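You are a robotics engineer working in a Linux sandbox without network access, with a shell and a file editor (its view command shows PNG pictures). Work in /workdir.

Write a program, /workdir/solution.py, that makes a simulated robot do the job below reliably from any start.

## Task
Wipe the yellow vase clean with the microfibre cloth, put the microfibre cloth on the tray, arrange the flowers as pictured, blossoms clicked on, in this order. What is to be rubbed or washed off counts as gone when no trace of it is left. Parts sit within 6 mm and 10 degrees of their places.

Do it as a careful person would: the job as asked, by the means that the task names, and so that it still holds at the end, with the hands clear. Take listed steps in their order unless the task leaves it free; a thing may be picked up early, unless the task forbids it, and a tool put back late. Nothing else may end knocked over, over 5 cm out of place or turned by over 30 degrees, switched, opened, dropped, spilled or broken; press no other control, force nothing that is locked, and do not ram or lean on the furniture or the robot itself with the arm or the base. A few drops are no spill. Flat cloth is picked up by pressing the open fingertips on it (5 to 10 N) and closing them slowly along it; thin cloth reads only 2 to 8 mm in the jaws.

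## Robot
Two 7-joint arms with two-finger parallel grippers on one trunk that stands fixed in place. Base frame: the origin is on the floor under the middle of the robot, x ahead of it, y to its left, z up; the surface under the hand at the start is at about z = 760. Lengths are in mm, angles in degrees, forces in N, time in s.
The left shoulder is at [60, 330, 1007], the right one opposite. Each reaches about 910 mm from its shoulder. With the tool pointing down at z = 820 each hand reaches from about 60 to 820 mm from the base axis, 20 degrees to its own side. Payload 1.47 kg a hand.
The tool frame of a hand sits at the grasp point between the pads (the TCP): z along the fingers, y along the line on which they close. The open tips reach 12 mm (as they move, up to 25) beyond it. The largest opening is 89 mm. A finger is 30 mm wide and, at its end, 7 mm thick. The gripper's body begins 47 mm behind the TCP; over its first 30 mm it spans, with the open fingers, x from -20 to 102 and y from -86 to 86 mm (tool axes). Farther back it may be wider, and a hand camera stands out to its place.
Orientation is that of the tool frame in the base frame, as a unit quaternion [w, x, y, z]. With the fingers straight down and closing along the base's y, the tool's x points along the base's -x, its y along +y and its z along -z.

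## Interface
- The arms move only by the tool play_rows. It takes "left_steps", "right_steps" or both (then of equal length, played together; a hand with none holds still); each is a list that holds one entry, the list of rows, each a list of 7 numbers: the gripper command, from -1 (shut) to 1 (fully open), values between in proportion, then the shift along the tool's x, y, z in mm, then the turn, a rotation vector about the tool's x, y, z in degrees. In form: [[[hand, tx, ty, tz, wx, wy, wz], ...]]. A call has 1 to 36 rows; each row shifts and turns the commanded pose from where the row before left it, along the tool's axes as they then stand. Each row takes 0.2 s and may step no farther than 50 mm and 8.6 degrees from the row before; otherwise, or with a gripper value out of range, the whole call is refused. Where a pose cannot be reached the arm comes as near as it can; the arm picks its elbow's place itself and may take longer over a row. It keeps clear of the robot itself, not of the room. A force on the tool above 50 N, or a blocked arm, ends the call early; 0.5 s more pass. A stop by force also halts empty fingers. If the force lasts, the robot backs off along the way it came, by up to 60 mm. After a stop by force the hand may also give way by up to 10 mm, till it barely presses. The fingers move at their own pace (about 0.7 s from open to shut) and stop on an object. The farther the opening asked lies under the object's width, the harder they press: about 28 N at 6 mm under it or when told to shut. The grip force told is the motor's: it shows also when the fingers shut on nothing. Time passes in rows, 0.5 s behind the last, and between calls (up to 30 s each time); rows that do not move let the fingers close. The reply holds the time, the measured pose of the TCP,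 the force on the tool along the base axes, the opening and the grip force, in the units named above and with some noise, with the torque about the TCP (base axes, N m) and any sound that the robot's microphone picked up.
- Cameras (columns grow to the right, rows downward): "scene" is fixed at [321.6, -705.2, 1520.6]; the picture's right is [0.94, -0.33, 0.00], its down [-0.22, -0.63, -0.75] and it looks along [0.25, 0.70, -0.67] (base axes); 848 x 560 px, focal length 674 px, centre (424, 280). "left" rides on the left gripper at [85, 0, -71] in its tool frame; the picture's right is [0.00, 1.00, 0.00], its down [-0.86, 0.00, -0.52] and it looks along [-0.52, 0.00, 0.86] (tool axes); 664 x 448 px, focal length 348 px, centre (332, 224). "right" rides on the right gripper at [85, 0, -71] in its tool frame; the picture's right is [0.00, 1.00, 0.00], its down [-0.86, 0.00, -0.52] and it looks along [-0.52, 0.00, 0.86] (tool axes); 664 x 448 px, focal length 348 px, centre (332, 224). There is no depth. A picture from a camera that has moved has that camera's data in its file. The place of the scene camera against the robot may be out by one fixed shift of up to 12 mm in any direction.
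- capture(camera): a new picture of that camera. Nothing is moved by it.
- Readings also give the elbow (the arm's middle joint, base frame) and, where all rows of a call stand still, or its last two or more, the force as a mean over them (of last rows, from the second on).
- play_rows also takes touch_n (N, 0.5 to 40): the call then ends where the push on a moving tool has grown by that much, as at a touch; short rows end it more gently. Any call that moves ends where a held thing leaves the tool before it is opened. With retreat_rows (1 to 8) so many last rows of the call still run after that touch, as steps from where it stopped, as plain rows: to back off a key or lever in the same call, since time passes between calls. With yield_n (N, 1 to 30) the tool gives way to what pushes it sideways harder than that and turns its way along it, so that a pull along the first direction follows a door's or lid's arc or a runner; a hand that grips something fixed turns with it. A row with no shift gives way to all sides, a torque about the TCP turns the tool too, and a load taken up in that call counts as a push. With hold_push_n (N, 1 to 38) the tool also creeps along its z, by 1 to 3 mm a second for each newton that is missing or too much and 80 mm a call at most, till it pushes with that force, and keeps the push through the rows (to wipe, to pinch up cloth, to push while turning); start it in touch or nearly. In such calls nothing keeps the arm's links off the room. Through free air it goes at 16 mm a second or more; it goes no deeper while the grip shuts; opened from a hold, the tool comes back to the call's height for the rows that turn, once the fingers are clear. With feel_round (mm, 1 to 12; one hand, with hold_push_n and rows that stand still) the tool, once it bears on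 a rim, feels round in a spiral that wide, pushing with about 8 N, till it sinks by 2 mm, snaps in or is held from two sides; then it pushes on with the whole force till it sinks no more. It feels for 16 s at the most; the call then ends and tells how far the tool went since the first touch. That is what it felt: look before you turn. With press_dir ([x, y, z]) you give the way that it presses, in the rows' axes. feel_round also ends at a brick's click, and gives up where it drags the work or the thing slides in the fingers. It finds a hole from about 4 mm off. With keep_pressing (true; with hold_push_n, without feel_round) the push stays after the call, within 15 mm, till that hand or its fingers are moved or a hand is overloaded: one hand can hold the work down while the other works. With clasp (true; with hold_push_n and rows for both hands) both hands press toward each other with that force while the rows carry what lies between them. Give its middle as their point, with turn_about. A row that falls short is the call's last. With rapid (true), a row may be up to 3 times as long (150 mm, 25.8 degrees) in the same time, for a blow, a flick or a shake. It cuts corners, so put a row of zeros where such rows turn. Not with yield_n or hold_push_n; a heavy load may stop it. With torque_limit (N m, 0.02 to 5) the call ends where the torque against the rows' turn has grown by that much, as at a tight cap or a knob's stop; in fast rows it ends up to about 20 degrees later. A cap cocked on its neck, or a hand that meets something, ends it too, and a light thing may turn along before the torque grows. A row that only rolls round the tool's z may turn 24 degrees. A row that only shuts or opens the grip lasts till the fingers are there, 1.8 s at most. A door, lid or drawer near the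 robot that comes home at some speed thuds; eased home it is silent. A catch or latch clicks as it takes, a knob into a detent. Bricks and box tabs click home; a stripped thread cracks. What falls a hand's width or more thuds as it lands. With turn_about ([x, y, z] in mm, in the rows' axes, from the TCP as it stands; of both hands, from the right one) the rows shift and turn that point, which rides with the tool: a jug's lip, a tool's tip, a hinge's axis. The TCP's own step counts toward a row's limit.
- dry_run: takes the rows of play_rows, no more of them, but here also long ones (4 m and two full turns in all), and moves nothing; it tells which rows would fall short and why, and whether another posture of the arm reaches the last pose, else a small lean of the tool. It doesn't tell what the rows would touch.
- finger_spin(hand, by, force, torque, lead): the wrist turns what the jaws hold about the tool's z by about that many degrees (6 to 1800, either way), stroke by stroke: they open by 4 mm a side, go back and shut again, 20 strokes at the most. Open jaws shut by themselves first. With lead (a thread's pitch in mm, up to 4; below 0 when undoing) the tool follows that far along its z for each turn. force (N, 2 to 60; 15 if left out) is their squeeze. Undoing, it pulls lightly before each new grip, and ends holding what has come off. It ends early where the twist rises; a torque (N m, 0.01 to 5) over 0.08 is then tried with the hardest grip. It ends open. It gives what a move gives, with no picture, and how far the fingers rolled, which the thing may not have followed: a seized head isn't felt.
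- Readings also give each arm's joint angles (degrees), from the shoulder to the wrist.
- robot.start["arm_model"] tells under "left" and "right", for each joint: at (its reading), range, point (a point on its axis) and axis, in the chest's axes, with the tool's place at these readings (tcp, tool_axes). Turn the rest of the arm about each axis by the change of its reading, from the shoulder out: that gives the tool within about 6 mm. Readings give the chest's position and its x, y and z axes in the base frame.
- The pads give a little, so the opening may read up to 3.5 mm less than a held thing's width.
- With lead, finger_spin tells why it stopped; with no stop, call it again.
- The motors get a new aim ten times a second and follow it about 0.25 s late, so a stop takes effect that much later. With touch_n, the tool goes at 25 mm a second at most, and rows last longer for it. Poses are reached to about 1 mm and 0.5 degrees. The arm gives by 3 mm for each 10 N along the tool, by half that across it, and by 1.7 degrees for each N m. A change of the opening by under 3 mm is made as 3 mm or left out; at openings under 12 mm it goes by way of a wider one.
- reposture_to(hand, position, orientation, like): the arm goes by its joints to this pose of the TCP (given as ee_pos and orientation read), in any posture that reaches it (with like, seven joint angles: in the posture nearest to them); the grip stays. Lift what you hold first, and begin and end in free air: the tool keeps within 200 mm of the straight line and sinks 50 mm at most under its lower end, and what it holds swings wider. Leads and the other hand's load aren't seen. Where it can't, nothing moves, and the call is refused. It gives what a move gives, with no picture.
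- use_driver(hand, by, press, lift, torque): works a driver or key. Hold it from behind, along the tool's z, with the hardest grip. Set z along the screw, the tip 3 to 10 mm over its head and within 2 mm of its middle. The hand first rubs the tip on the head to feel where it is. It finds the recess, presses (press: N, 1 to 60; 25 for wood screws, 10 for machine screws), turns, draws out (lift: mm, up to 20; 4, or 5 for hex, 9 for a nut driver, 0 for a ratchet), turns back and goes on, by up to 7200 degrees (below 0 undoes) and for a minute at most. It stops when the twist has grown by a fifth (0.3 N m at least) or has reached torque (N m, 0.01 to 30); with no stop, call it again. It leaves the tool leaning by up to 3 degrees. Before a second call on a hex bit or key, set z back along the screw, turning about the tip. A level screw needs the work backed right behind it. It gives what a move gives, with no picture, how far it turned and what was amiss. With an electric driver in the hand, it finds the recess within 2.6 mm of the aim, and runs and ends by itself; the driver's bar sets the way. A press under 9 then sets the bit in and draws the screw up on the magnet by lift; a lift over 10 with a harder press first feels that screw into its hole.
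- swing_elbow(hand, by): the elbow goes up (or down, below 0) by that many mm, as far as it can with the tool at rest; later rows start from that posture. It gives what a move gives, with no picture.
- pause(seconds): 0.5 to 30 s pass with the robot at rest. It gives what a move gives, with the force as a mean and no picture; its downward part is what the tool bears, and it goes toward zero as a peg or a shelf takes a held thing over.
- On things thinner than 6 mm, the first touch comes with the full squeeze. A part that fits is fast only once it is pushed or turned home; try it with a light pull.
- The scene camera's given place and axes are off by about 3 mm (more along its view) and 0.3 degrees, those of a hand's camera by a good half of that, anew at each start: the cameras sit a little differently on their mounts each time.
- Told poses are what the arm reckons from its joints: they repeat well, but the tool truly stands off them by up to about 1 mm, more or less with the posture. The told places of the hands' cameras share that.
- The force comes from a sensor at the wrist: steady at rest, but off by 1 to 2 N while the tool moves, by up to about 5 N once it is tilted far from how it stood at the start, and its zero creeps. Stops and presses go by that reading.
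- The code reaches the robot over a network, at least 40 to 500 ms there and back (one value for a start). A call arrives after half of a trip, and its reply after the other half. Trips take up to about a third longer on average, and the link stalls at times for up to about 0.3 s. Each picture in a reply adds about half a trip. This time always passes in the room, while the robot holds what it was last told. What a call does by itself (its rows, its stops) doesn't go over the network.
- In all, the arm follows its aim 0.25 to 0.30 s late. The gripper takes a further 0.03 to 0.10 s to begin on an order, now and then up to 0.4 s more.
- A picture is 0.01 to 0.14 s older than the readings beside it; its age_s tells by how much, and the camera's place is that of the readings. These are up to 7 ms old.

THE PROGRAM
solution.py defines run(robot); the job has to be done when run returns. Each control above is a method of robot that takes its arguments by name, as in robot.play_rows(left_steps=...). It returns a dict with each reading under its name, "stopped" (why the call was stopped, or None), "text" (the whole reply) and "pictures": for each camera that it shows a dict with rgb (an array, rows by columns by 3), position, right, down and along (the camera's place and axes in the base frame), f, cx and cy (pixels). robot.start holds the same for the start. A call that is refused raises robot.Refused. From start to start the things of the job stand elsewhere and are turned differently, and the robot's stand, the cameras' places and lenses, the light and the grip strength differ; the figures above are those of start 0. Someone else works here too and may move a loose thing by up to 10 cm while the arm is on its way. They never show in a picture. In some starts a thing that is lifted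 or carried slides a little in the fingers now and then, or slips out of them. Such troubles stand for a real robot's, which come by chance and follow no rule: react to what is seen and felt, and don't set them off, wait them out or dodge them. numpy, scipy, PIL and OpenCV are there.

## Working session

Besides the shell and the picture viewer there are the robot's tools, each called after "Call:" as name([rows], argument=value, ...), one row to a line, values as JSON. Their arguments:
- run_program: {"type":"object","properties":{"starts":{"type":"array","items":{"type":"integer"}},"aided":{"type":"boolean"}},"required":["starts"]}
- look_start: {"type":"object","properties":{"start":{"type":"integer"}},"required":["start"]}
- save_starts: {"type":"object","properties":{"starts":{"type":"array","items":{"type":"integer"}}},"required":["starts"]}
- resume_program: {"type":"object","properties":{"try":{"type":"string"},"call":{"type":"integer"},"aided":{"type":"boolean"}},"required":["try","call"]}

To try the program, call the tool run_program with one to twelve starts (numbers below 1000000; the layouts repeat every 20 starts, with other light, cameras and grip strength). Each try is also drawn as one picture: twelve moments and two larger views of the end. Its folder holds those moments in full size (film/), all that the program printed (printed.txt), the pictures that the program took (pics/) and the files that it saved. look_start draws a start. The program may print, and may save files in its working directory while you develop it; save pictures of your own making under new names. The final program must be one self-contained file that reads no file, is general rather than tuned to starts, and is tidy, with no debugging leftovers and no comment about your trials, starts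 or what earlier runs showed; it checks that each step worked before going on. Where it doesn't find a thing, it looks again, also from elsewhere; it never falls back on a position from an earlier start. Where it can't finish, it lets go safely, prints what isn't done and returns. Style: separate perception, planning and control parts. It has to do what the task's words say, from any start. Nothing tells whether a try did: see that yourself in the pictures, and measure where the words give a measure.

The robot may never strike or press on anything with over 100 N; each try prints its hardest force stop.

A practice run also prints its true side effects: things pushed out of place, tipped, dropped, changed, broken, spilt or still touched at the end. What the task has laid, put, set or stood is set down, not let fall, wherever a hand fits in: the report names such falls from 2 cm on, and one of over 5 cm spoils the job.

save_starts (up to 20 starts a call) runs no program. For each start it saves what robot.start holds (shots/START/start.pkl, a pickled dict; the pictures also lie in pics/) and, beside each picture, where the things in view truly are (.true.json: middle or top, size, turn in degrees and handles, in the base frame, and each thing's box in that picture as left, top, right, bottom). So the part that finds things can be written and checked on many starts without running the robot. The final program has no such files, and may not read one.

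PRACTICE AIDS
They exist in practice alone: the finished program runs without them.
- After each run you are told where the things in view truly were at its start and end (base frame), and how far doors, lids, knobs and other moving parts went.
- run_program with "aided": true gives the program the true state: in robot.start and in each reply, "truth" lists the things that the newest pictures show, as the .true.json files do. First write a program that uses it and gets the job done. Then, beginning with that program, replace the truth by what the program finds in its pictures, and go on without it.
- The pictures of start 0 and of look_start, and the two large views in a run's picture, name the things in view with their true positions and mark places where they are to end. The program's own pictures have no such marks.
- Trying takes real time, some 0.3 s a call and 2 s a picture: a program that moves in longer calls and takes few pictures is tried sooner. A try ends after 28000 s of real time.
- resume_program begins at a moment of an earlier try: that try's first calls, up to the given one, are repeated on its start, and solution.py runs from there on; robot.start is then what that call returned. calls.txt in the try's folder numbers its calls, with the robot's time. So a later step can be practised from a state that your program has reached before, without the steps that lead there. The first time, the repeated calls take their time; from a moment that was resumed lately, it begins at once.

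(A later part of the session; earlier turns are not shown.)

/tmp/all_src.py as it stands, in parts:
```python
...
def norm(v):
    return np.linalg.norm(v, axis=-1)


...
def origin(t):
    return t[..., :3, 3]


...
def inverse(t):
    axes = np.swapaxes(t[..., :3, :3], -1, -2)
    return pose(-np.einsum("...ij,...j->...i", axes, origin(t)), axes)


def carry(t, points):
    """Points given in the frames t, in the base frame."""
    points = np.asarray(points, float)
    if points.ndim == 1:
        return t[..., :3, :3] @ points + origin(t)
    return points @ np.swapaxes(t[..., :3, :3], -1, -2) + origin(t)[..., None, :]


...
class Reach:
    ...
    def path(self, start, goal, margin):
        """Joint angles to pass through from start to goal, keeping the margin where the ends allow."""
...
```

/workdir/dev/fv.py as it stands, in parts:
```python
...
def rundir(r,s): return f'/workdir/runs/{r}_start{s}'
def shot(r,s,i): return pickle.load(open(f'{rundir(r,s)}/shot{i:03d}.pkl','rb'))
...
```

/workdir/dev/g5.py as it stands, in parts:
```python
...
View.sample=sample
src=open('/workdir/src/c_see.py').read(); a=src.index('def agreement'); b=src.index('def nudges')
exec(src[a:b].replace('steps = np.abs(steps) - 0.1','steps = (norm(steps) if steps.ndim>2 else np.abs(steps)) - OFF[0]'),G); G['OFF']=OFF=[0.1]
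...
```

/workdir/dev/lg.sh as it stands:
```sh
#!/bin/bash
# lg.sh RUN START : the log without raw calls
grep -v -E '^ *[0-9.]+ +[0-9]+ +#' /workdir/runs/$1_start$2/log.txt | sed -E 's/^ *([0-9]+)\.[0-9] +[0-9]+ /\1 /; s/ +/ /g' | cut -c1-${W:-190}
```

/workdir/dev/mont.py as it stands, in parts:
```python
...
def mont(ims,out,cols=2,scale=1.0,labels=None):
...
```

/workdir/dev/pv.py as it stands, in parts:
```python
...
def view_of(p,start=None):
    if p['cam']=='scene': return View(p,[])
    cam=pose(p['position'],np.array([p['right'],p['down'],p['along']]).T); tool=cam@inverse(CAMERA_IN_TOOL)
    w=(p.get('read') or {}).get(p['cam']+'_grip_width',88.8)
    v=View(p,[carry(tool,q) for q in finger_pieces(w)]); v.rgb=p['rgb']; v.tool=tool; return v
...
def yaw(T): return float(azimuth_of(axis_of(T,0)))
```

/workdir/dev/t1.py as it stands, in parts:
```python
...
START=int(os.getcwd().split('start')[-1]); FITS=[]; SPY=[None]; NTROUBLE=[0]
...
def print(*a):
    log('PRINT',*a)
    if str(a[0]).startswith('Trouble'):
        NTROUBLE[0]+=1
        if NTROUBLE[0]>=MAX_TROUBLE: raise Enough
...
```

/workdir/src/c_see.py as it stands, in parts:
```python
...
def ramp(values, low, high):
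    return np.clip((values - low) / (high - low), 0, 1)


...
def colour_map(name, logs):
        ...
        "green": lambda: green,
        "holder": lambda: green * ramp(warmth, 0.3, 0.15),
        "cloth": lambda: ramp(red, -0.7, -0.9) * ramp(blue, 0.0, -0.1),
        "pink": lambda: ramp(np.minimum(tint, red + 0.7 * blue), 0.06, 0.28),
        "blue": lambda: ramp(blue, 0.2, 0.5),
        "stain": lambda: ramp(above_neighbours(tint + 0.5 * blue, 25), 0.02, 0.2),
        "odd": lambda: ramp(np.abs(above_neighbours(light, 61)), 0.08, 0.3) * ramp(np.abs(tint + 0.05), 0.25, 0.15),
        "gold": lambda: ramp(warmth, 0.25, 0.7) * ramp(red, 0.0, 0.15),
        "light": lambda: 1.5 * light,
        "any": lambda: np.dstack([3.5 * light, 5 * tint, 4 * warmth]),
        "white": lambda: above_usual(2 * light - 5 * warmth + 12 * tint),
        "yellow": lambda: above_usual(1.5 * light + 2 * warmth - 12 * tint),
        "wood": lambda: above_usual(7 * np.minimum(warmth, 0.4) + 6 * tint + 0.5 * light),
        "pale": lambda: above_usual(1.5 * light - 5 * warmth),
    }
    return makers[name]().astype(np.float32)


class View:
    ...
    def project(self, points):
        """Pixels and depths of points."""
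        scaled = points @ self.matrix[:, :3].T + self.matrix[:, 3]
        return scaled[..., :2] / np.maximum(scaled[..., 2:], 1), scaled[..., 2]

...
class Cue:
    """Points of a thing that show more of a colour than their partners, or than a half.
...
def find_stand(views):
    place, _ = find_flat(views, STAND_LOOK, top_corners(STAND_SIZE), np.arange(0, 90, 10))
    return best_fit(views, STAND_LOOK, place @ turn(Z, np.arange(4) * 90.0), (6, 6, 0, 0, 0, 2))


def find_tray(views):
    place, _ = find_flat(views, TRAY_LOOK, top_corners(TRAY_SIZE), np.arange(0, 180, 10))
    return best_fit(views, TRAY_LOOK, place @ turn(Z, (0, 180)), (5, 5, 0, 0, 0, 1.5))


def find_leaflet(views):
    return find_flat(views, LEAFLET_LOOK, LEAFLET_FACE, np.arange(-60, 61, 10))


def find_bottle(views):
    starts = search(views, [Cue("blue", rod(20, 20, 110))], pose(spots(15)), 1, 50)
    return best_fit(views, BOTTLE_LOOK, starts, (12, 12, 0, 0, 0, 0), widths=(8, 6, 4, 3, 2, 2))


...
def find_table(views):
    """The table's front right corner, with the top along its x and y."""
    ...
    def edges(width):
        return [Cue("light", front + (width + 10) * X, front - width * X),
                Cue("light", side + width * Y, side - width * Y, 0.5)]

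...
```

```bash
cd /workdir/dev; awk '$1>=700' ../runs/018_start131/log.txt | cut -c1-220; python - <<'EOF'
from fv import *
for i in (0,3,6,40,80,120,160,170):
    p=shot('018',131,i); print(i,[(t['name'][:12],np.round(t['centre']).astype(int).tolist(),t.get('tilt')) for t in p['truth'] if 'pink' in t['name']])
EOF
python fv.py 018 131 51,53 40 4
```

```text
 701.5  1621    #600 repo r [500.4, -476.0, 1056.2] F [-0.3, -0.4, -0.6] w 43.2 q [-29, -1, 6, 104, 9, 80, 60]   
 704.2  1626    #601 repo r [601.2, -76.8, 862.8] F [-0.2, -0.7, -0.3] w 43.2 q [14, 34, 5, 89, 19, 63, 119]   
 706.0  1628    #602 play r [564.7, -51.0, 877.0] F [-0.3, -0.9, -0.4] w 43.2 q [17, 28, 6, 96, 20, 60, 122]   
 706.0  1629    #603 shot 174 right
 708.3  1631    #604 play r [647.7, -78.1, 854.5] F [-0.3, -0.7, -0.4] w 43.2 q [14, 44, 4, 74, 18, 68, 120]   
 708.3  1632    #605 shot 175 right
 709.5  1634    #606 play r [601.3, -75.1, 863.1] F [-0.4, -0.5, -0.3] w 43.2 q [15, 34, 4, 89, 19, 63, 120]   
 709.5  1635    #607 shot 176 right
 709.5  1635   relocate -> fit53 pink 0.50 [585. -39. 784.] err [0.4 1.  2.6] tilt 69/69
 709.5  1636   pick -> r sides43 c8.0 [586, -55, 808] t0 a69
 712.3  1640    #608 repo r [585.6, -55.1, 868.0] F [-0.3, -1.2, -0.8] w 43.2 q [29, 29, -1, 94, 1, 57, 133]   
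 712.3  1641    #609 shot 177 right
 713.4  1643    #610 play r [585.3, -54.4, 832.4] F [-0.3, -0.7, -0.9] w 43.2 q [29, 32, -1, 96, 1, 52, 133]   
 714.9  1645    #611 play r [585.3, -54.6, 808.1] F [-0.3, -0.8, -0.4] w 43.2 q [29, 34, -1, 97, 1, 49, 132] {'touch_n': 4}  
 714.9  1645   touch -> False 0.65 
 716.9  1649    #612 play r [585.7, -54.3, 808.6] F [0.2, 0.6, 0.5] w 10.8 q [29, 34, -1, 97, 1, 49, 132]   
 716.9  1649   seize -> right sides 10.8
 718.1  1652    #613 play r [585.7, -54.7, 867.8] F [-0.1, -1.1, -0.8] w 6.9 q [29, 29, -2, 94, 1, 57, 132]   
 718.1  1652 PRINT Trouble: the pink blossom has slipped out of the right hand.
 718.1  1652 SURVEY
 720.2  1656    #614 repo r [494.9, -481.7, 1056.5] F [-0.2, -0.1, -0.1] w 6.9 q [-10, -4, -9, 106, 0, 77, 67]   
 722.3  1661    #615 repo r [169.7, -579.6, 1150.5] F [-0.1, -0.7, -0.5] w 6.9 q [-65, -36, -1, 119, 0, 98, 1]   
 724.3  1664    #616 repo l [317.5, 336.9, 1100.2] F [-0.4, -0.3, -0.4] w 50.1 q [-3, -66, -1, 149, 2, 72, -2]   
 724.3  1665    #617 shot 178 left
 727.0  1671    #618 repo l [575.5, 305.8, 1093.0] F [-0.5, -0.2, -0.6] w 50.1 q [2, -17, 1, 128, -3, 34, 3]   
 727.0  1672    #619 shot 179 left
 729.1  1676    #620 repo l [550.6, 91.1, 1094.5] F [-0.5, -0.2, -0.7] w 50.1 q [27, -9, 1, 117, -12, 42, 22]   
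 729.1  1678    #621 shot 180 left
 731.6  1683    #622 repo l [295.7, 113.7, 1102.0] F [-0.2, -0.1, -0.8] w 50.1 q [43, -49, 4, 142, -5, 66, 28]   
 731.6  1684    #623 shot 181 left
 733.5  1689    #624 repo l [352.9, 392.7, 1123.9] F [-0.2, -0.2, -0.5] w 50.1 q [-12, -43, 1, 130, -3, 82, 14]   
 735.3  1692    #625 repo l [170.0, 580.0, 1150.5] F [-0.3, -0.2, -0.6] w 50.1 q [-65, -37, -1, 119, 0, 98, 0]   
 737.1  1696    #626 repo r [324.6, -444.8, 1129.9] F [-0.2, -0.4, -0.2] w 0.0 q [-22, -42, 1, 127, -4, 87, 14]  thud stopped (right hand): the held thing left the tool; the commanded pose is now the measured
 737.1  1696 PRINT Trouble: the right arm was stopped: stopped (right hand): the held thing left the tool; the commanded pose is now the measured one.
 737.1  1696 ENOUGH
 737.1  1696 END
0 [('pink blossom', [499, 66, 783], 0), ('pink blossom', [530, -186, 771], 0), ('pink blossom', [531, -127, 783], 0), ('pink blossom', [581, -32, 783], 0)]
3 [('pink blossom', [499, 66, 783], 0), ('pink blossom', [530, -186, 771], 0), ('pink blossom', [531, -127, 783], 0), ('pink blossom', [581, -32, 783], 0)]
6 [('pink blossom', [499, 66, 783], 0), ('pink blossom', [530, -186, 771], 0), ('pink blossom', [531, -127, 783], 0), ('pink blossom', [581, -32, 783], 0)]
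40 [('pink blossom', [499, 66, 783], 0), ('pink blossom', [530, -186, 771], 0), ('pink blossom', [525, -122, 783], 0), ('pink blossom', [581, -32, 783], 0)]
80 [('pink blossom', [499, 66, 783], 0), ('pink blossom', [530, -186, 771], 0), ('pink blossom', [525, -122, 783], 0), ('pink blossom', [585, -46, 781], 69)]
120 [('pink blossom', [496, 70, 783], 0), ('pink blossom', [530, -186, 771], 0), ('pink blossom', [526, -118, 783], 0), ('pink blossom', [585, -40, 781], 69)]
160 [('pink blossom', [498, 256, 1000], 23), ('pink blossom', [576, 174, 1037], 23), ('pink blossom', [585, 249, 1000], 23), ('pink blossom', [585, -40, 781], 69)]
170 [('pink blossom', [496, 259, 1000], 23), ('pink blossom', [580, 165, 999], 23), ('pink blossom', [584, 252, 1000], 23), ('pink blossom', [585, -40, 781], 69)]
```

View /workdir/v/m.png

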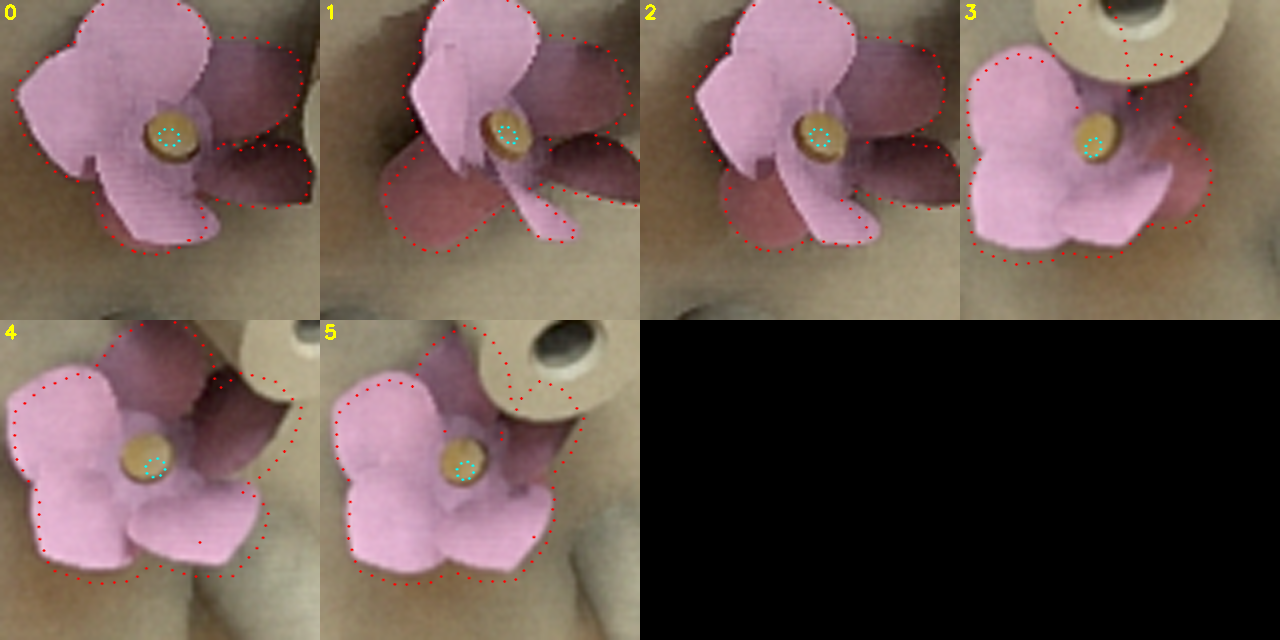

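```bash
cd /workdir/dev; cat > mv.py <<'EOF'
"""mv.py RUN START : when did loose things move (truth) """
from fv import *
import os
r,s=sys.argv[1:3]; last={}
for i in range(1000):
    if not os.path.exists(f'{rundir(r,s)}/shot{i:03d}.pkl'): break
    for t in shot(r,s,i)['truth'] or []:
        k=t.get('id') or t['name']; c=np.array(t['centre']); 
        last.setdefault(t['name'],[]); L=last[t['name']]
        if i<8 and not any(norm(c-o[0])<2 for o in L): L.append([c,t.get('tilt'),i]); continue
        o=min(L,key=lambda o:norm(c-o[0])) if L else None
        if o is None: continue
        if norm(c-o[0])>3 and c[2]<800 and norm(c-o[0])<110: print('shot',o[2],'->',i,t['name'][:14],o[0].round().astype(int),o[1],'->',c.round().astype(int),t.get('tilt')); o[0]=c; o[1]=t.get('tilt')
        if norm(c-o[0])<=3: o[2]=i
EOF
python mv.py 018 131; W=130 ./lg.sh 018 131 | awk '$1>=90 && $1<445' | grep -E "PICK|relocate|seize|HAND|pick ->" | cut -c1-110
```

```text
97 relocate -> fit4 sprig 0.59 [636. 91. 774.] err [-0.9 -0.1 -3.5] tilt 86/87
97 pick -> r head20 c7.3 [683, 109, 793] t15 a101
97 PICK sprig 0
97 pick -> r stem22 c2.4 [614, -69, 799] t0 a75
106 relocate -> fit5 sprig 0.66 [585. -98. 784.] err [-0.3 0.7 -0.5] tilt 81/81
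106 pick -> r stem22 c3.3 [611, -68, 798] t0 a81
113 seize -> right stem 4.8
115 HAND_OVER r c0.2 [512, -318, 860] t21 l c0.7 [461, -229, 894] t60 
134 seize -> left bud 11.1
162 PICK sprig 4
162 pick -> r stem22 c2.7 [408, 48, 796] t15 a96
177 relocate -> fit10 sprig 0.68 [437. 81. 773.] err [-0. 0.1 -2.8] tilt 87/87
177 pick -> r stem14 c4.7 [400, 57, 791] t30 a93
184 seize -> right stem 4.8
185 HAND_OVER r c0.5 [420, 232, 859] t33 l c0.8 [420, 339, 894] t60 
203 seize -> left bud 11.1
232 PICK sprig 1
232 pick -> r stem22 c3.8 [665, -5, 826] t0 a111
244 relocate -> fit15 sprig 0.66 [632. -9. 795.] err [-0.4 1.4 -0.6] tilt 110/109
244 pick -> r stem22 c3.4 [662, -3, 823] t0 a110
251 seize -> right stem 4.8
252 HAND_OVER r c0.3 [511, -315, 854] t51 l c0.8 [461, -229, 894] t60 
274 seize -> left bud 11.1
304 PICK sprig 3
304 pick -> l stem22 c3.2 [689, 26, 787] t0 a80
313 relocate -> fit20 sprig 0.71 [709. -0. 772.] err [ 2.3 -1.3 0.4] tilt 81/81
313 pick -> l stem22 c2.9 [688, 25, 787] t0 a81
320 seize -> left stem 4.8
321 HAND_OVER l c0.2 [420, -244, 862] t21 r c0.5 [427, -339, 894] t62 
336 seize -> right bud 11.7
370 PICK sprig 3
370 pick -> l bud30 c1.6 [392, 265, 806] t65 a10
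386 relocate -> fit24 sprig 0.73 [417. 323. 775.] err [ 1.4 -0.7 1.6] tilt 79/79
386 pick -> l bud30 c1.6 [388, 264, 794] t64 a20
391 seize -> left bud 11.7
413 PICK sprig 2
413 pick -> l head20 c7.4 [687, 107, 793] t15 a92
422 relocate -> fit28 sprig 0.59 [639. 90. 777.] err [ 1.9 -1.4 -0.3] tilt 87/87
422 pick -> l stem22 c3.6 [615, 80, 798] t0 a87
422 PICK sprig 2
422 pick -> l stem22 c3.6 [615, 80, 798] t0 a87
428 relocate -> fit29 sprig 0.59 [640. 90. 777.] err [ 2.7 -1.4 -0.2] tilt 86/87
428 pick -> l stem22 c3.5 [616, 80, 798] t0 a86
434 seize -> left stem 4.8
435 HAND_OVER l c0.2 [474, -250, 865] t26 r c0.5 [519, -331, 894] t60 Traceback (most recent call last):
  File "/workdir/dev/mv.py", line 8, in <module>
    k=t.get('id') or t['name']; c=np.array(t['centre']);
                                           ~^^^^^^^^^^
KeyError: 'centre'
```

```bash
cd /workdir/dev; sed -i "s/for t in shot(r,s,i)\['truth'\] or \[\]:/for t in [t for t in shot(r,s,i)['truth'] or [] if 'centre' in t]:/" mv.py; python mv.py 018 131; W=130 ./lg.sh 018 131 | awk '$1>=330 && $1<375'
```

```text
shot 25 -> 26 pink blossom [ 531 -127  783] 0 -> [ 525 -122  783] 0
shot 59 -> 60 pink blossom [581 -32 783] 0 -> [585 -46 781] 69
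shot 100 -> 101 pink blossom [499  66 783] 0 -> [496  70 783] 0
shot 100 -> 101 pink blossom [ 525 -122  783] 0 -> [ 526 -118  783] 0
shot 100 -> 101 pink blossom [585 -46 781] 69 -> [585 -40 781] 69
shot 100 -> 101 flower stand [540 -40 780] 0 -> [540 -36 780] 0
shot 177 -> 180 flower stand [540 -36 780] 0 -> [545 -48 780] 0
332 fit21 hand_over BUD_LOOK 4@80 0.63 d [-0.4, 3.6, -2.8] [-0.0, 3.9, -2.2] err [ 1.2 1.5 -0.8] tilt 60/61
335 touch -> False 0.78 
336 seize -> right bud 11.7
349 PLANT 3 r c0.9 [576, 165, 1010] t20 
353 fit22 find_held STEM_LOOK 3@83 0.59 d [-14.8, 0.1, 4.9] [1.5, 0.5, 0.3] err [-1.7 0.3 -1.7] tilt 17/17
353 fit23 near Pholder 3@83 0.57 d [-3.4, 1.4, -1.4] [-3.4, 1.4, -1.4] err [-1. 0.9 -0.5] tilt 0/0
355 PRINT Trouble: the right hand does not arrive.
357 SET_DOWN right
368 touch -> False 0.58 
370 PICK sprig 3
370 pick -> l bud30 c1.6 [392, 265, 806] t65 a10
```

```bash
cd /workdir/dev; awk '$1>=345 && $1<372' ../runs/018_start131/log.txt | cut -c1-200;  awk '$1>=428 && $1<437' ../runs/018_start131/log.txt | cut -c1-200
```

```text
 347.0   836    #278 repo r [594.7, -168.8, 941.3] F [-0.1, -0.2, -0.1] w 11.1 q [2, 32, 6, 79, 21, 86, -100]   
 349.0   842    #279 repo r [593.7, 146.1, 1079.6] F [0.0, -0.5, -0.5] w 11.1 q [36, 42, 5, 44, 7, 77, -152]   
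 349.0   842 PLANT 3 r  c0.9 [576, 165, 1010] t20 
 350.8   846    #280 play r [540.7, 136.9, 1071.3] F [0.0, -0.2, 0.0] w 11.1 q [36, 26, 6, 71, 8, 66, -151]   
 350.8   847    #281 shot 81 right
 352.4   850    #282 play r [604.9, 94.9, 1063.1] F [-0.1, -0.5, -0.6] w 11.1 q [30, 33, 7, 62, 8, 70, -158]   
 352.4   851    #283 shot 82 right
 353.5   854    #284 play r [594.5, 145.9, 1080.3] F [0.2, -0.4, 0.1] w 11.1 q [35, 42, 7, 44, 6, 77, -152]   
 353.5   855    #285 shot 83 right
 353.5   855   fit22 find_held STEM_LOOK 3@83 0.59 d [-14.8, 0.1, 4.9] [1.5, 0.5, 0.3] err [-1.7  0.3 -1.7] tilt 17/17
 353.5   855   fit23 near Pholder 3@83 0.57 d [-3.4, 1.4, -1.4] [-3.4, 1.4, -1.4] err [-1.   0.9 -0.5] tilt 0/0
 354.8   858    #286 play r [589.1, 152.2, 1058.4] F [-0.3, -0.4, -0.1] w 11.1 q [36, 52, 8, 29, 6, 87, -151]   
 355.8   860    #287 play r [587.1, 153.2, 1054.5] F [0.0, -0.3, -0.1] w 11.1 q [36, 53, 8, 28, 6, 88, -151]   
 355.8   860 PRINT Trouble: the right hand does not arrive.
 357.1   863    #288 play r [593.4, 145.5, 1081.2] F [-0.2, -0.2, 0.5] w 11.1 q [32, 42, 13, 44, 2, 77, -151]   
 357.1   863 SET_DOWN right
 358.6   866    #289 repo r [614.4, 2.2, 1140.7] F [-0.5, -0.2, 0.1] w 11.1 q [17, 27, 14, 58, 7, 81, -162]   
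 358.6   867    #REFUSED reposture_to it found no way there; nothing moved
 361.1   872    #290 repo r [562.9, 188.7, 1152.1] F [-0.1, -0.2, 0.1] w 11.1 q [40, 25, 6, 68, 3, 51, -80]   
 363.4   878    #291 repo r [427.1, 335.1, 1195.2] F [0.1, -0.3, 0.2] w 11.1 q [65, 23, -5, 79, 1, 22, 2]   
 365.2   882    #292 repo r [388.5, 265.7, 875.2] F [-0.3, -0.3, 0.2] w 11.1 q [66, 35, -5, 119, 1, -30, 3]   
 366.2   884    #293 play r [388.1, 266.6, 829.4] F [-0.3, -0.4, 0.1] w 11.1 q [65, 42, -4, 117, 1, -35, 3]   
 368.2   890    #294 play r [387.8, 266.1, 809.0] F [-0.4, -0.6, 1.0] w 11.1 q [65, 45, -4, 115, 1, -37, 3] {'touch_n': 2.5}  
 368.2   890   touch -> False 0.58 
 369.3   892    #295 play r [388.7, 265.7, 808.7] F [-0.3, -0.2, 0.1] w 30.0 q [64, 45, -3, 115, 0, -37, 4]   
 370.5   894    #296 play r [388.4, 265.3, 874.8] F [-0.4, -0.5, 0.2] w 30.0 q [64, 35, -3, 119, 1, -30, 3]   
 370.5   894 PICK sprig 3
 370.5   894   pick -> l bud30 c1.6 [392, 265, 806] t65 a10
 428.1  1003    #349 play l [614.4, 80.6, 858.2] F [0.1, 0.0, -0.2] w 23.1 q [24, 32, 0, 90, 0, 57, 45]   
 428.1  1004    #350 shot 99 left
 428.1  1004   relocate -> fit29 sprig 0.59 [640.  90. 777.] err [ 2.7 -1.4 -0.2] tilt 86/87
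 428.1  1005   pick -> l stem22 c3.5 [616, 80, 798] t0 a86
 429.5  1007    #351 repo l [615.4, 79.8, 857.6] F [-0.3, 0.0, -0.3] w 23.1 q [24, 33, 0, 90, 0, 57, 46]   
 429.5  1008    #352 shot 100 left
 430.4  1010    #353 play l [616.6, 79.1, 824.7] F [-0.1, 0.1, 0.6] w 23.1 q [24, 36, 0, 91, 0, 53, 46]   
 431.2  1011    #354 play l [614.6, 80.4, 819.2] F [-0.2, 0.1, -0.2] w 23.1 q [24, 36, 0, 91, 0, 53, 46]   
 432.8  1013    #355 play l [614.7, 80.2, 796.9] F [-0.4, -0.1, 2.0] w 23.1 q [24, 38, 0, 92, 0, 50, 46] {'touch_n': 4}  
 432.8  1013   touch -> False 1.47 
 434.0  1017    #356 play l [613.5, 80.3, 796.2] F [-1.2, -1.1, 2.6] w 4.8 q [24, 38, 0, 92, 0, 50, 46]   
 434.0  1017   seize -> left stem 4.8
 435.1  1019    #357 play l [614.3, 81.0, 854.7] F [-0.2, -0.1, -0.5] w 4.8 q [24, 33, 0, 90, 0, 57, 46]   
 435.9  1020    #358 play l [616.4, 79.8, 858.5] F [-0.2, 0.2, -0.3] w 4.8 q [24, 33, 0, 89, 0, 58, 46]   
 435.9  1021 HAND_OVER l  c0.2 [474, -250, 865] t26  r  c0.5 [519, -331, 894] t60 
```

```bash
cd /workdir/dev; W=140 ./lg.sh 018 125 | awk '$1>=225' | grep -v "pick ->" | head -50; W=140 ./lg.sh 018 122 | awk '$1>=375 && $1<500' | grep -v "pick ->"| head -30
```

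```text
228 touch -> False 0.59 
230 seize -> right stem 4.7
231 HAND_OVER r c0.2 [508, -311, 862] t21 l c0.7 [461, -229, 894] t60 
250 fit14 hand_over BUD_LOOK 4@56 0.54 d [-0.5, -1.5, -3.9] [5.8, -10.3, 11.6] err [ 0.6 -6.1 4.3] tilt 50/60
250 SET_DOWN right
266 touch -> True 4.79 
269 PRINT Trouble: the bud is not made out in the hand.
269 PICK sprig 2
287 PRINT Trouble: the sprig is not where it was seen.
287 SURVEY
314 fit15 near Pholder 8@67 0.51 d [-4.3, 0.5, 0.2] [-4.3, 0.5, 0.2] err [-2.1 -1.1 1.7] tilt 0/0
314 survey -> sp 0.57 sp 0.54 wh 0.58 wh 0.21 pi 0.56 pi 0.57 pi 0.58 pi 0.58
314 PICK sprig 2
338 relocate -> fit16 sprig 0.72 [ 462. -156. 777.] err [-1. 0.4 -0. ] tilt 87/87
344 touch -> False 0.37 thudthud
346 seize -> right stem 4.7
347 HAND_OVER r c0.3 [331, 248, 847] t53 l c0.5 [369, 314, 916] t35 
364 fit17 hand_over BUD_LOOK 4@75 0.51 d [0.2, -1.5, 0.4] [5.4, 2.8, -4.3] err [ 4.4 -2.8 -3.9] tilt 39/34
364 SET_DOWN right
374 PRINT Trouble: the sprig has slipped out of the right hand.
375 SURVEY
408 fit18 near Pholder 8@83 0.49 d [-0.4, -0.2, 0.7] [-0.4, -0.2, 0.7] err [-2.6 -1.3 2.4] tilt 0/0
408 survey -> sp 0.56 wh 0.58 wh 0.21 pi 0.55 pi 0.57 pi 0.58 pi 0.53
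408 PICK sprig 2
428 relocate -> fit19 sprig 0.40 [628. 23. 775.] err [-2.5 -0.7 1.5] tilt 78/79
428 PICK sprig 2
445 relocate -> fit20 sprig 0.57 [628. 23. 774.] err [-1.8 -0.7 0.5] tilt 79/79
445 PICK sprig 2
459 relocate -> fit21 sprig 0.42 [631. 44. 782.] err [ 0.8 19.7 9.4] tilt 128/79
459 PICK sprig 2
478 relocate -> fit22 sprig 0.59 [628. 23. 772.] err [-2. -1.2 -0.6] tilt 80/79
478 PICK sprig 2
494 relocate -> fit23 sprig 0.39 [627. 24. 774.] err [-2.6 -0.3 1.5] tilt 78/79
500 touch -> False 0.48 
501 seize -> left bud 11.2
507 PLANT 2 l c0.3 [445, 255, 1012] t10 
518 fit24 find_held STEM_LOOK 5@101 0.62 d [-1.4, 0.6, -0.3] [-0.6, 2.9, -0.5] err [-3.3 -1.1 0.4] tilt 20/22
518 fit25 near Pholder 5@101 0.64 d [0.7, 1.1, -0.6] [0.7, 1.1, -0.6] err [-1.9 -0.2 1.8] tilt 0/0
523 touch -> True 5.31 
533 fit26 find_planted BUD_LOOK 4@105 0.77 d [0.4, -0.6, -0.3] [-1.8, 2.8, -1.9] err [-2.1 -2.3 0.6] tilt 22/23
533 PICK sprig 4
533 PRINT Trouble: no sprig is seen within reach.
533 ENOUGH
533 END
384 fit20 hand_over BUD_LOOK 4@73 0.58 d [-8.0, -6.7, -7.1] [2.5, -17.3, -2.6] err [ -4.1 -12.9 -8.9] tilt 57/62
387 touch -> True 20.41 
388 SET_DOWN right
400 touch -> True 2.72 thud, thud
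403 PRINT Trouble: the left fingers meet something on their way.
403 PICK sprig 1
416 relocate -> fit21 sprig 0.65 [ 304. -295. 780.] err [ 7. -26.9 8.2] tilt 71/81
416 PICK sprig 1
425 relocate -> fit22 sprig 0.72 [ 294. -268. 772.] err [-3.1 -0.2 0.3] tilt 80/81
425 PICK sprig 1
433 relocate -> fit23 sprig 0.70 [ 297. -267. 773.] err [0. 1.3 0.6] tilt 80/81
438 touch -> False 0.68 thud, thud
439 seize -> right bud 11.5
447 PLANT 1 r c0.6 [380, 245, 1007] t33 
455 fit24 find_held STEM_LOOK 5@88 0.56 d [-2.8, -1.1, 0.9] [-0.1, -0.7, 0.0] err [ 0.4 -0. -0. ] tilt 21/19
455 fit25 near Pholder 5@88 0.47 d [4.6, 0.7, -0.3] [4.6, 0.7, -0.3] err [ 3.9 -1. 0.2] tilt 0/0
461 touch -> True 7.22 thud, thud
472 fit26 find_planted BUD_LOOK 4@92 0.76 d [0.8, -1.0, -1.8] [-1.3, 2.6, -3.4] err [ 3.1 -0.4 -2.5] tilt 22/22
472 PICK sprig 3
483 relocate -> fit27 sprig 0.73 [ 397. -181. 777.] err [-1.1 0.5 0.4] tilt 87/88
483 PICK sprig 3
498 relocate -> fit28 sprig 0.73 [ 397. -181. 777.] err [-1.3 -0.5 -0.3] tilt 88/88
```

```bash
cd /workdir/dev; awk '$1>=250 && $1<272' ../runs/018_start125/log.txt | cut -c1-200;  awk '$1>=364 && $1<376' ../runs/018_start125/log.txt | cut -c1-220; echo; grep -n thud ../runs/018_start122/log.txt | head -2 | cut -c1-200; awk '$1>=195 && $1<232' ../runs/018_start122/log.txt | cut -c1-200 | head -5; ls ../runs/018_start125/ | grep -v shot; ls ../runs/018_start125/film
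```

```text
 250.0   529    #169 play l [435.3, -183.3, 923.3] F [0.3, 0.1, 0.3] w 30.4 q [40, 24, 10, 130, -13, -34, 3]   
 250.0   531    #170 shot 56 left
 250.0   531   fit14 hand_over BUD_LOOK 4@56 0.54 d [-0.5, -1.5, -3.9] [5.8, -10.3, 11.6] err [ 0.6 -6.1  4.3] tilt 50/60
 250.0   531 SET_DOWN right
 254.7   541    #171 repo l [570.8, 285.9, 1175.0] F [-0.9, 0.7, -0.4] w 30.4 q [6, -15, -1, 110, 0, 55, 2]   
 257.9   548    #172 repo l [170.3, 580.4, 1150.5] F [-0.4, 0.6, -0.3] w 30.4 q [-65, -36, -1, 119, -1, 98, 1]   
 261.1   555    #173 repo r [372.0, 61.4, 976.8] F [0.4, -0.2, -0.2] w 4.7 q [52, 6, -1, 108, 1, 67, 21]   
 262.5   558    #174 repo r [296.3, 183.6, 847.2] F [0.2, -0.5, -0.1] w 4.7 q [65, 26, 0, 102, 0, 53, 35]   
 264.6   562    #175 play r [296.3, 185.4, 802.3] F [0.1, -0.1, 0.0] w 4.7 q [65, 31, 1, 103, 0, 47, 35]   
 266.9   567    #176 play r [296.4, 185.1, 786.2] F [0.1, -0.2, 0.4] w 4.7 q [64, 32, 1, 104, 0, 45, 35] {'touch_n': 2.5}  stopped in row 7 (right hand): the force on the tool changed by as much as wa
 266.9   567   touch -> True 4.79 
 268.1   569    #177 play r [296.4, 185.1, 786.1] F [0.2, -0.1, -0.1] w 22.1 q [64, 32, 1, 103, 0, 45, 35]  thud 
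 269.3   571    #178 play r [296.0, 184.4, 847.1] F [0.0, -0.1, -0.7] w 22.1 q [64, 26, 1, 102, 0, 53, 35]  thud 
 269.3   571 PRINT Trouble: the bud is not made out in the hand.
 269.3   571 PICK sprig 2
 269.3   572   pick -> l bud30 c2.1 [212, 134, 791] t61 a20
 271.3   576    #179 repo r [371.9, 61.4, 907.0] F [0.3, 0.0, 0.0] w 22.1 q [54, 10, -2, 114, 1, 56, 21]   
 364.5   793    #234 play l [387.0, 343.2, 965.3] F [1.3, -0.4, 0.5] w 30.4 q [-18, -7, 0, 126, 22, 88, 6]   
 364.5   795    #235 shot 75 left
 364.5   795   fit17 hand_over BUD_LOOK 4@75 0.51 d [0.2, -1.5, 0.4] [5.4, 2.8, -4.3] err [ 4.4 -2.8 -3.9] tilt 39/34
 364.5   795 SET_DOWN right
 368.3   802    #236 repo l [170.6, 580.1, 1149.6] F [0.0, 0.4, -0.3] w 30.4 q [-65, -36, -1, 119, 0, 98, 0]   
 370.6   808    #237 repo r [253.9, 142.6, 851.2] F [0.3, -0.7, -0.3] w 4.7 q [67, 12, 1, 124, -2, 36, 9]   
 372.0   812    #238 play r [253.4, 141.9, 804.7] F [0.1, -0.6, 0.0] w 4.7 q [67, 18, 1, 126, -2, 29, 10]   
 374.1   816    #239 play r [253.7, 142.4, 785.0] F [0.1, -0.4, 0.2] w 0.0 q [67, 20, 1, 126, -3, 26, 10] {'touch_n': 2.5} thud stopped in row 7 (right hand): the held thing left the tool; the commanded pose is now the
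 374.1   816 PRINT Trouble: the sprig has slipped out of the right hand.
 375.8   820    #240 play r [253.5, 141.5, 850.3] F [0.1, -0.8, -0.4] w 14.0 q [66, 12, 2, 125, -2, 36, 10]  thud 
 375.8   820 SURVEY

117: 154.2   337    #93 play r [245.4, 273.9, 787.5] F [-0.1, 0.3, 0.2] w 22.1 q [68, 47, 7, 78, -8, 60, -48]  thud, thud 
160: 199.8   426   touch -> False 0.36 thud, thud
 195.4   413    #121 play r [382.4, -296.8, 947.3] F [0.4, 0.6, -0.7] w 29.9 q [-36, 2, 8, 134, 46, 95, -21]   
 195.4   415    #122 shot 34 right
 196.6   417    #123 play r [362.1, -313.6, 917.9] F [0.4, 0.9, -0.5] w 29.9 q [-37, 4, 6, 137, 43, 93, -26]   
 196.6   419    #124 shot 35 right
 196.6   419   fit7 hand_over BUD_LOOK 4@35 0.58 d [0.3, 3.9, -2.6] [-1.0, 4.6, -1.4] err [ 0.2  3.1 -1.2] tilt 59/59
calls.txt
film
film.png
fits.pkl
log.txt
pics
printed.txt
solution.py
00_0s.png
01_25s.png
02_66s.png
03_90s.png
04_116s.png
05_146s.png
06_174s.png
07_216s.png
08_274s.png
09_351s.png
10_441s.png
11_534s.png
```

```bash
cd /workdir/dev; cat > tb.py <<'EOF'
from fv import *
ims=[]
for r,s,spots_ in (('018',125,[(296,185),(253,142)]),('018',122,[(245,274)])):
    V=[view_of(shot(r,s,i)) for i in range(8)]
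    T=find_table(V); print(s,origin(T),yaw(T))
    for v in (V[0],V[3]):
        im=v.rgb.copy()
        for p in carry(T,np.outer(np.arange(0,1200,10),Y)): cv2.circle(im,tuple(v.project(p)[0].round().astype(int).tolist()),1,(255,0,0),-1)
        for x,y in spots_: cv2.circle(im,tuple(v.project(np.array([x,y,760.]))[0].round().astype(int).tolist()),5,(0,0,255),-1)
        ims.append(im)
mont(ims,'/workdir/v/m.png',2,1.0)
EOF
python tb.py
```

```text
125 [ 185. -402.  760.] 0.0
122 [ 191. -403.  760.] 0.5
```

View /workdir/v/m.png

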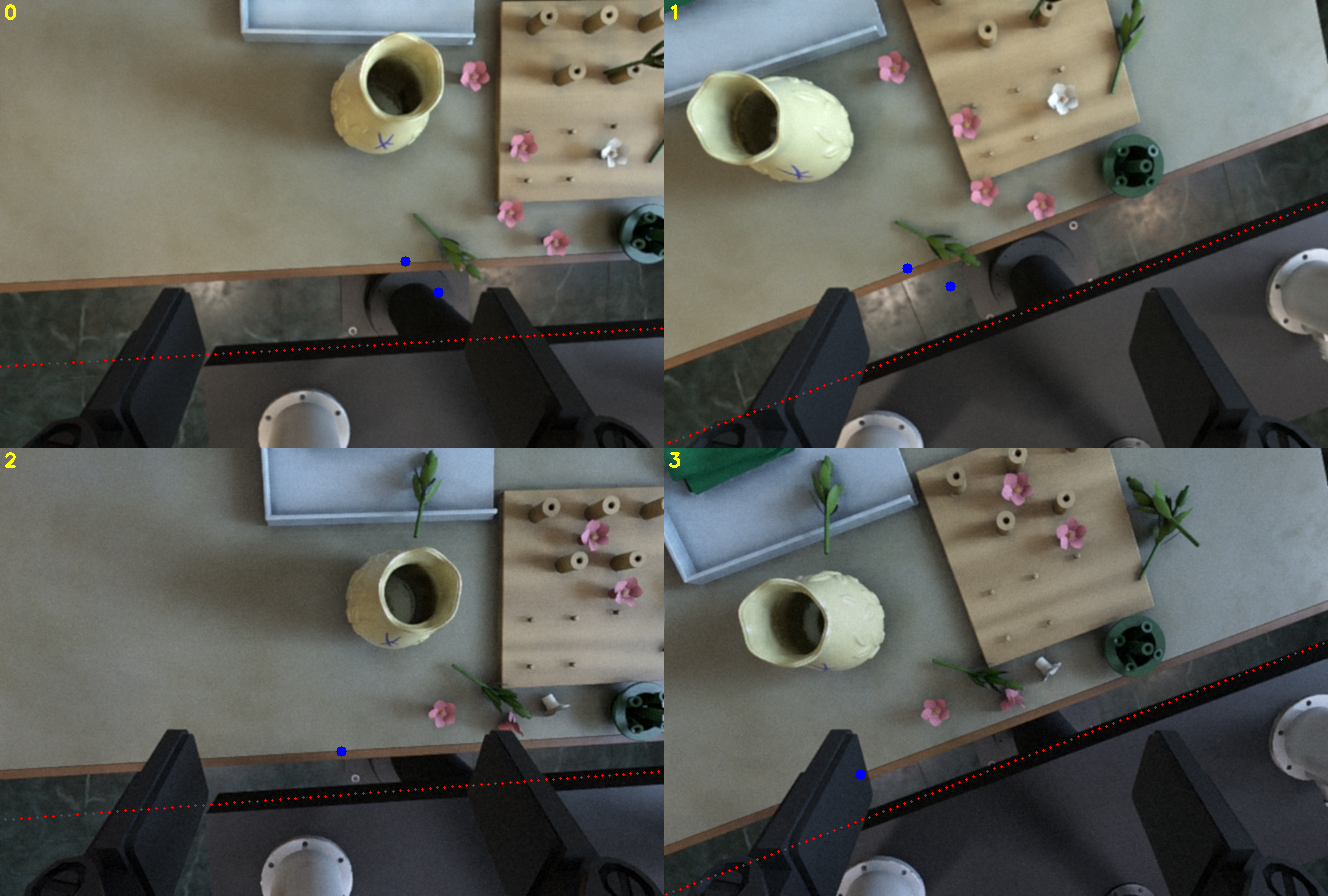

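```bash
cd /workdir/dev; cat ds.py p2.py; ls ../runs | grep -E "^(011|016|017|018)" | tr '\n' ' '
```

```text
import glob,pickle,numpy as np
from vt import truth as truth0
DIRS={int(d.split('start')[-1]):d for d in glob.glob('/workdir/runs/016_start*')+glob.glob('/workdir/runs/011_start*')}
def shots(s): return [pickle.load(open(f,'rb')) for f in sorted(glob.glob(DIRS[s]+'/shot*.pkl'))]
def truths(s,sh=None):
    out={}
    for p in sh or shots(s):
        for t in p['truth'] or []: out[(t['name'],tuple(np.round(np.array(t.get('centre',t.get('top')))/8)))]=t
    return list(out.values())
def named(tt,n): return [t for t in tt if n in t['name']]
from pv import *
np.set_printoptions(suppress=True,precision=1)
def match_(tt,n,found):
    T=named(tt,n); out=[]
    for p in found:
        c=p.middle(); t=min(T,key=lambda t:norm(c-t['centre'])); e=c-t['centre']
        out.append('%.2f/%.0f,%.0f/%d%s'%(p.score,norm(e[:2]),e[2],angle_between(axis_of(p.place),Z)-t['tilt'],'!!' if norm(e)>12 else ''))
    return ' '.join(out)
for s in ([int(a) for a in sys.argv[1:]] or sorted(DIRS)):
    V=views_of(s); tt=truths(s); t0=time.time()
    cell=Cell.__new__(Cell); cell.scene=None; cell.overview=lambda:V; cell.survey(); sc=cell.scene
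    k=lambda n:[p for p in sc.loose if p.kind==n]
    mk=find_mark(V,sc.vase,40)[0]
    print(s,'t %.0f'%(time.time()-t0),'cloth',(sc.cloth-named(tt,'cloth')[0]['centre'])[:2],'H',match_(tt,'holder',k('holder')),'S',match_(tt,'sprig',k('sprig')))
    print('     P',match_(tt,'pink',k('pink')),'W',match_(tt,'white b',k('white')),'mark',mk and np.array([mk.azimuth-360-named(tt,'yellow')[0]['yaw'],mk.height,mk.sweep,mk.rise]),flush=True)
    T=lambda n:named(tt,{'white':'white b'}.get(n,n))
    parts=[(p.kind,p.place) for p in sc.loose if min(norm(p.middle()-t['centre']) for t in T(p.kind))<12]
    pickle.dump(dict(ground=vars(sc.ground),vase=sc.vase,cloth=sc.cloth,parts=parts,mark=named(tt,'yellow')[0]['yaw']-96),open(f'/workdir/v/scene{s%20}.pkl','wb'))
011_start1 011_start2 011_start3 016_start20 016_start24 016_start25 016_start26 016_start29 016_start30 016_start31 016_start32 016_start33 016_start34 016_start35 016_start39 017_start100 017_start105 017_start107 017_start111 018_start120 018_start122 018_start125 018_start131 018_start46 018_start57 
```

```bash
cd /workdir; python - <<'EOF'
p='/workdir/src/c_see.py'; s=open(p).read()
s=s.replace('''        "light": lambda: 1.5 * light,
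''','''        "light": lambda: 1.5 * light,
        "top": lambda: ramp(light - np.percentile(light[::4, ::4], 65), -0.75, -0.35),
''')
s=s.replace('''        return [Cue("light", front + (width + 10) * X, front - width * X),
                Cue("light", side + width * Y, side - width * Y, 0.5)]''','''        return [Cue("top", front + (width + 10) * X, front - width * X), Cue("top", front + 50 * X, None, 0.5),
                Cue("top", side + width * Y, side - width * Y, 0.5)]''')
open(p,'w').write(s)
EOF
cd dev; cat > tb.py <<'EOF'
from fv import *
import os
ims=[]
D=sorted(d for d in glob.glob('/workdir/runs/01[1678]_start*'))
for d in D:
    r,s=os.path.basename(d).split('_start')
    S=[shot(r,s,i) for i in range(9) if os.path.exists(d+'/shot%03d.pkl'%i)]
    V=[view_of(p) for p in S if p['cam']!='scene'][:8]
    T=find_table(V); L,sc=find_leaflet(V); Tr,st=find_tray(V)
    print(s,int(s)%20,origin(T)[:2],yaw(T),'leaflet %.2f'%sc,carry(inverse(T),origin(L))[:2].round(),'tray %.2f'%st,carry(inverse(T),origin(Tr))[:2].round(),'stand %.2f'%find_stand(V)[1],'bottle %.2f'%find_bottle(V)[1],flush=True)
    v=V[-1]; im=v.rgb.copy()
    for p in carry(T,np.vstack([np.outer(np.arange(0,1200,8),Y),np.outer(np.arange(0,600,8),X)])): cv2.circle(im,tuple(v.project(p)[0].round().astype(int).tolist()),2,(255,0,0),-1)
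    ims.append(cv2.resize(im,None,fx=0.42,fy=0.42,interpolation=cv2.INTER_AREA))
mont(ims,'/workdir/v/m.png',5,1.0)
EOF
python tb.py
```

```text
1 1 [ 323.33907736 -453.23961737] -1.0000000000000007 leaflet 0.43 [533. 260.] tray 0.52 [469. 666.] stand 0.43 bottle 0.28
2 2 [ 222.86805375 -402.22728318] -0.5000000000000002 leaflet 0.31 [500. 231.] tray 0.58 [483. 623.] stand 0.65 bottle 0.22
3 3 [ 285. -608.] 0.0 leaflet 0.38 [511. 244.] tray 0.50 [456. 648.] stand 0.64 bottle 0.21
20 0 [ 331. -503.] -0.5 leaflet 0.37 [508. 246.] tray 0.58 [468. 684.] stand 0.50 bottle 0.25
24 4 [ 183.81010097 -604.25195155] -0.5000000000000002 leaflet 0.36 [515. 252.] tray 0.51 [473. 622.] stand 0.53 bottle 0.21
25 5 [ 285. -403.] 0.0 leaflet 0.36 [524. 238.] tray 0.50 [464. 632.] stand 0.55 bottle 0.25
26 6 [ 288. -561.] 0.5 leaflet 0.39 [502. 236.] tray 0.64 [481. 622.] stand 0.57 bottle 0.21
29 9 [ 188. -463.] 0.5 leaflet 0.32 [502. 235.] tray 0.45 [478. 623.] stand 0.43 bottle 0.23
30 10 [ 285. -454.] 0.0 leaflet 0.43 [524. 252.] tray 0.49 [476. 621.] stand 0.49 bottle 0.21
31 11 [ 332. -403.] 0.5 leaflet 0.41 [516. 237.] tray 0.56 [470. 647.] stand 0.62 bottle 0.26
32 12 [ 334. -611.] 0.0 leaflet 0.39 [505. 244.] tray 0.55 [476. 626.] stand 0.59 bottle 0.17
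33 13 [ 285. -503.] 0.0 leaflet 0.35 [518. 265.] tray 0.58 [463. 647.] stand 0.63 bottle 0.24
34 14 [ 184.89272213 -501.28523597] -0.5000000000000002 leaflet 0.39 [576. 242.] tray 0.59 [505. 655.] stand 0.54 bottle 0.21
35 15 [ 188. -605.] 0.0 leaflet 0.34 [525. 255.] tray 0.56 [474. 619.] stand 0.72 bottle 0.19
39 19 [ 221.3966369 -408.9584928] -3.8276862143654976e-18 leaflet 0.38 [531. 250.] tray 0.55 [473. 642.] stand 0.60 bottle 0.23
100 0 [ 331. -503.] -0.5 leaflet 0.45 [508. 248.] tray 0.65 [470. 680.] stand 0.49 bottle 0.26
105 5 [ 285. -408.] 0.0 leaflet 0.43 [521. 242.] tray 0.51 [467. 635.] stand 0.59 bottle 0.24
107 7 [ 223.02506162 -499.23139458] -1.0000000000000007 leaflet 0.33 [517. 243.] tray 0.57 [463. 633.] stand 0.54 bottle 0.20
111 11 [ 335. -405.] 0.0 leaflet 0.50 [508. 244.] tray 0.63 [459. 654.] stand 0.61 bottle 0.27
120 0 [ 334.93383608 -500.28484272] -3.8276862143654976e-18 leaflet 0.39 [508. 245.] tray 0.58 [469. 674.] stand 0.41 bottle 0.27
122 2 [ 189.91327911 -400.50019662] -0.5000000000000002 leaflet 0.32 [529. 228.] tray 0.59 [516. 618.] stand 0.61 bottle 0.23
125 5 [ 282. -406.] 0.0 leaflet 0.47 [523. 241.] tray 0.57 [466. 635.] stand 0.63 bottle 0.25
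131 11 [ 335. -406.] 0.0 leaflet 0.40 [510. 245.] tray 0.59 [462. 653.] stand 0.52 bottle 0.26
46 6 [ 285. -552.] 0.0 leaflet 0.37 [502. 231.] tray 0.66 [476. 615.] stand 0.57 bottle 0.21
57 17 [ 185. -558.] 0.0 leaflet 0.10 [846. 995.] tray 0.58 [477. 621.] stand 0.70 bottle 0.19
```

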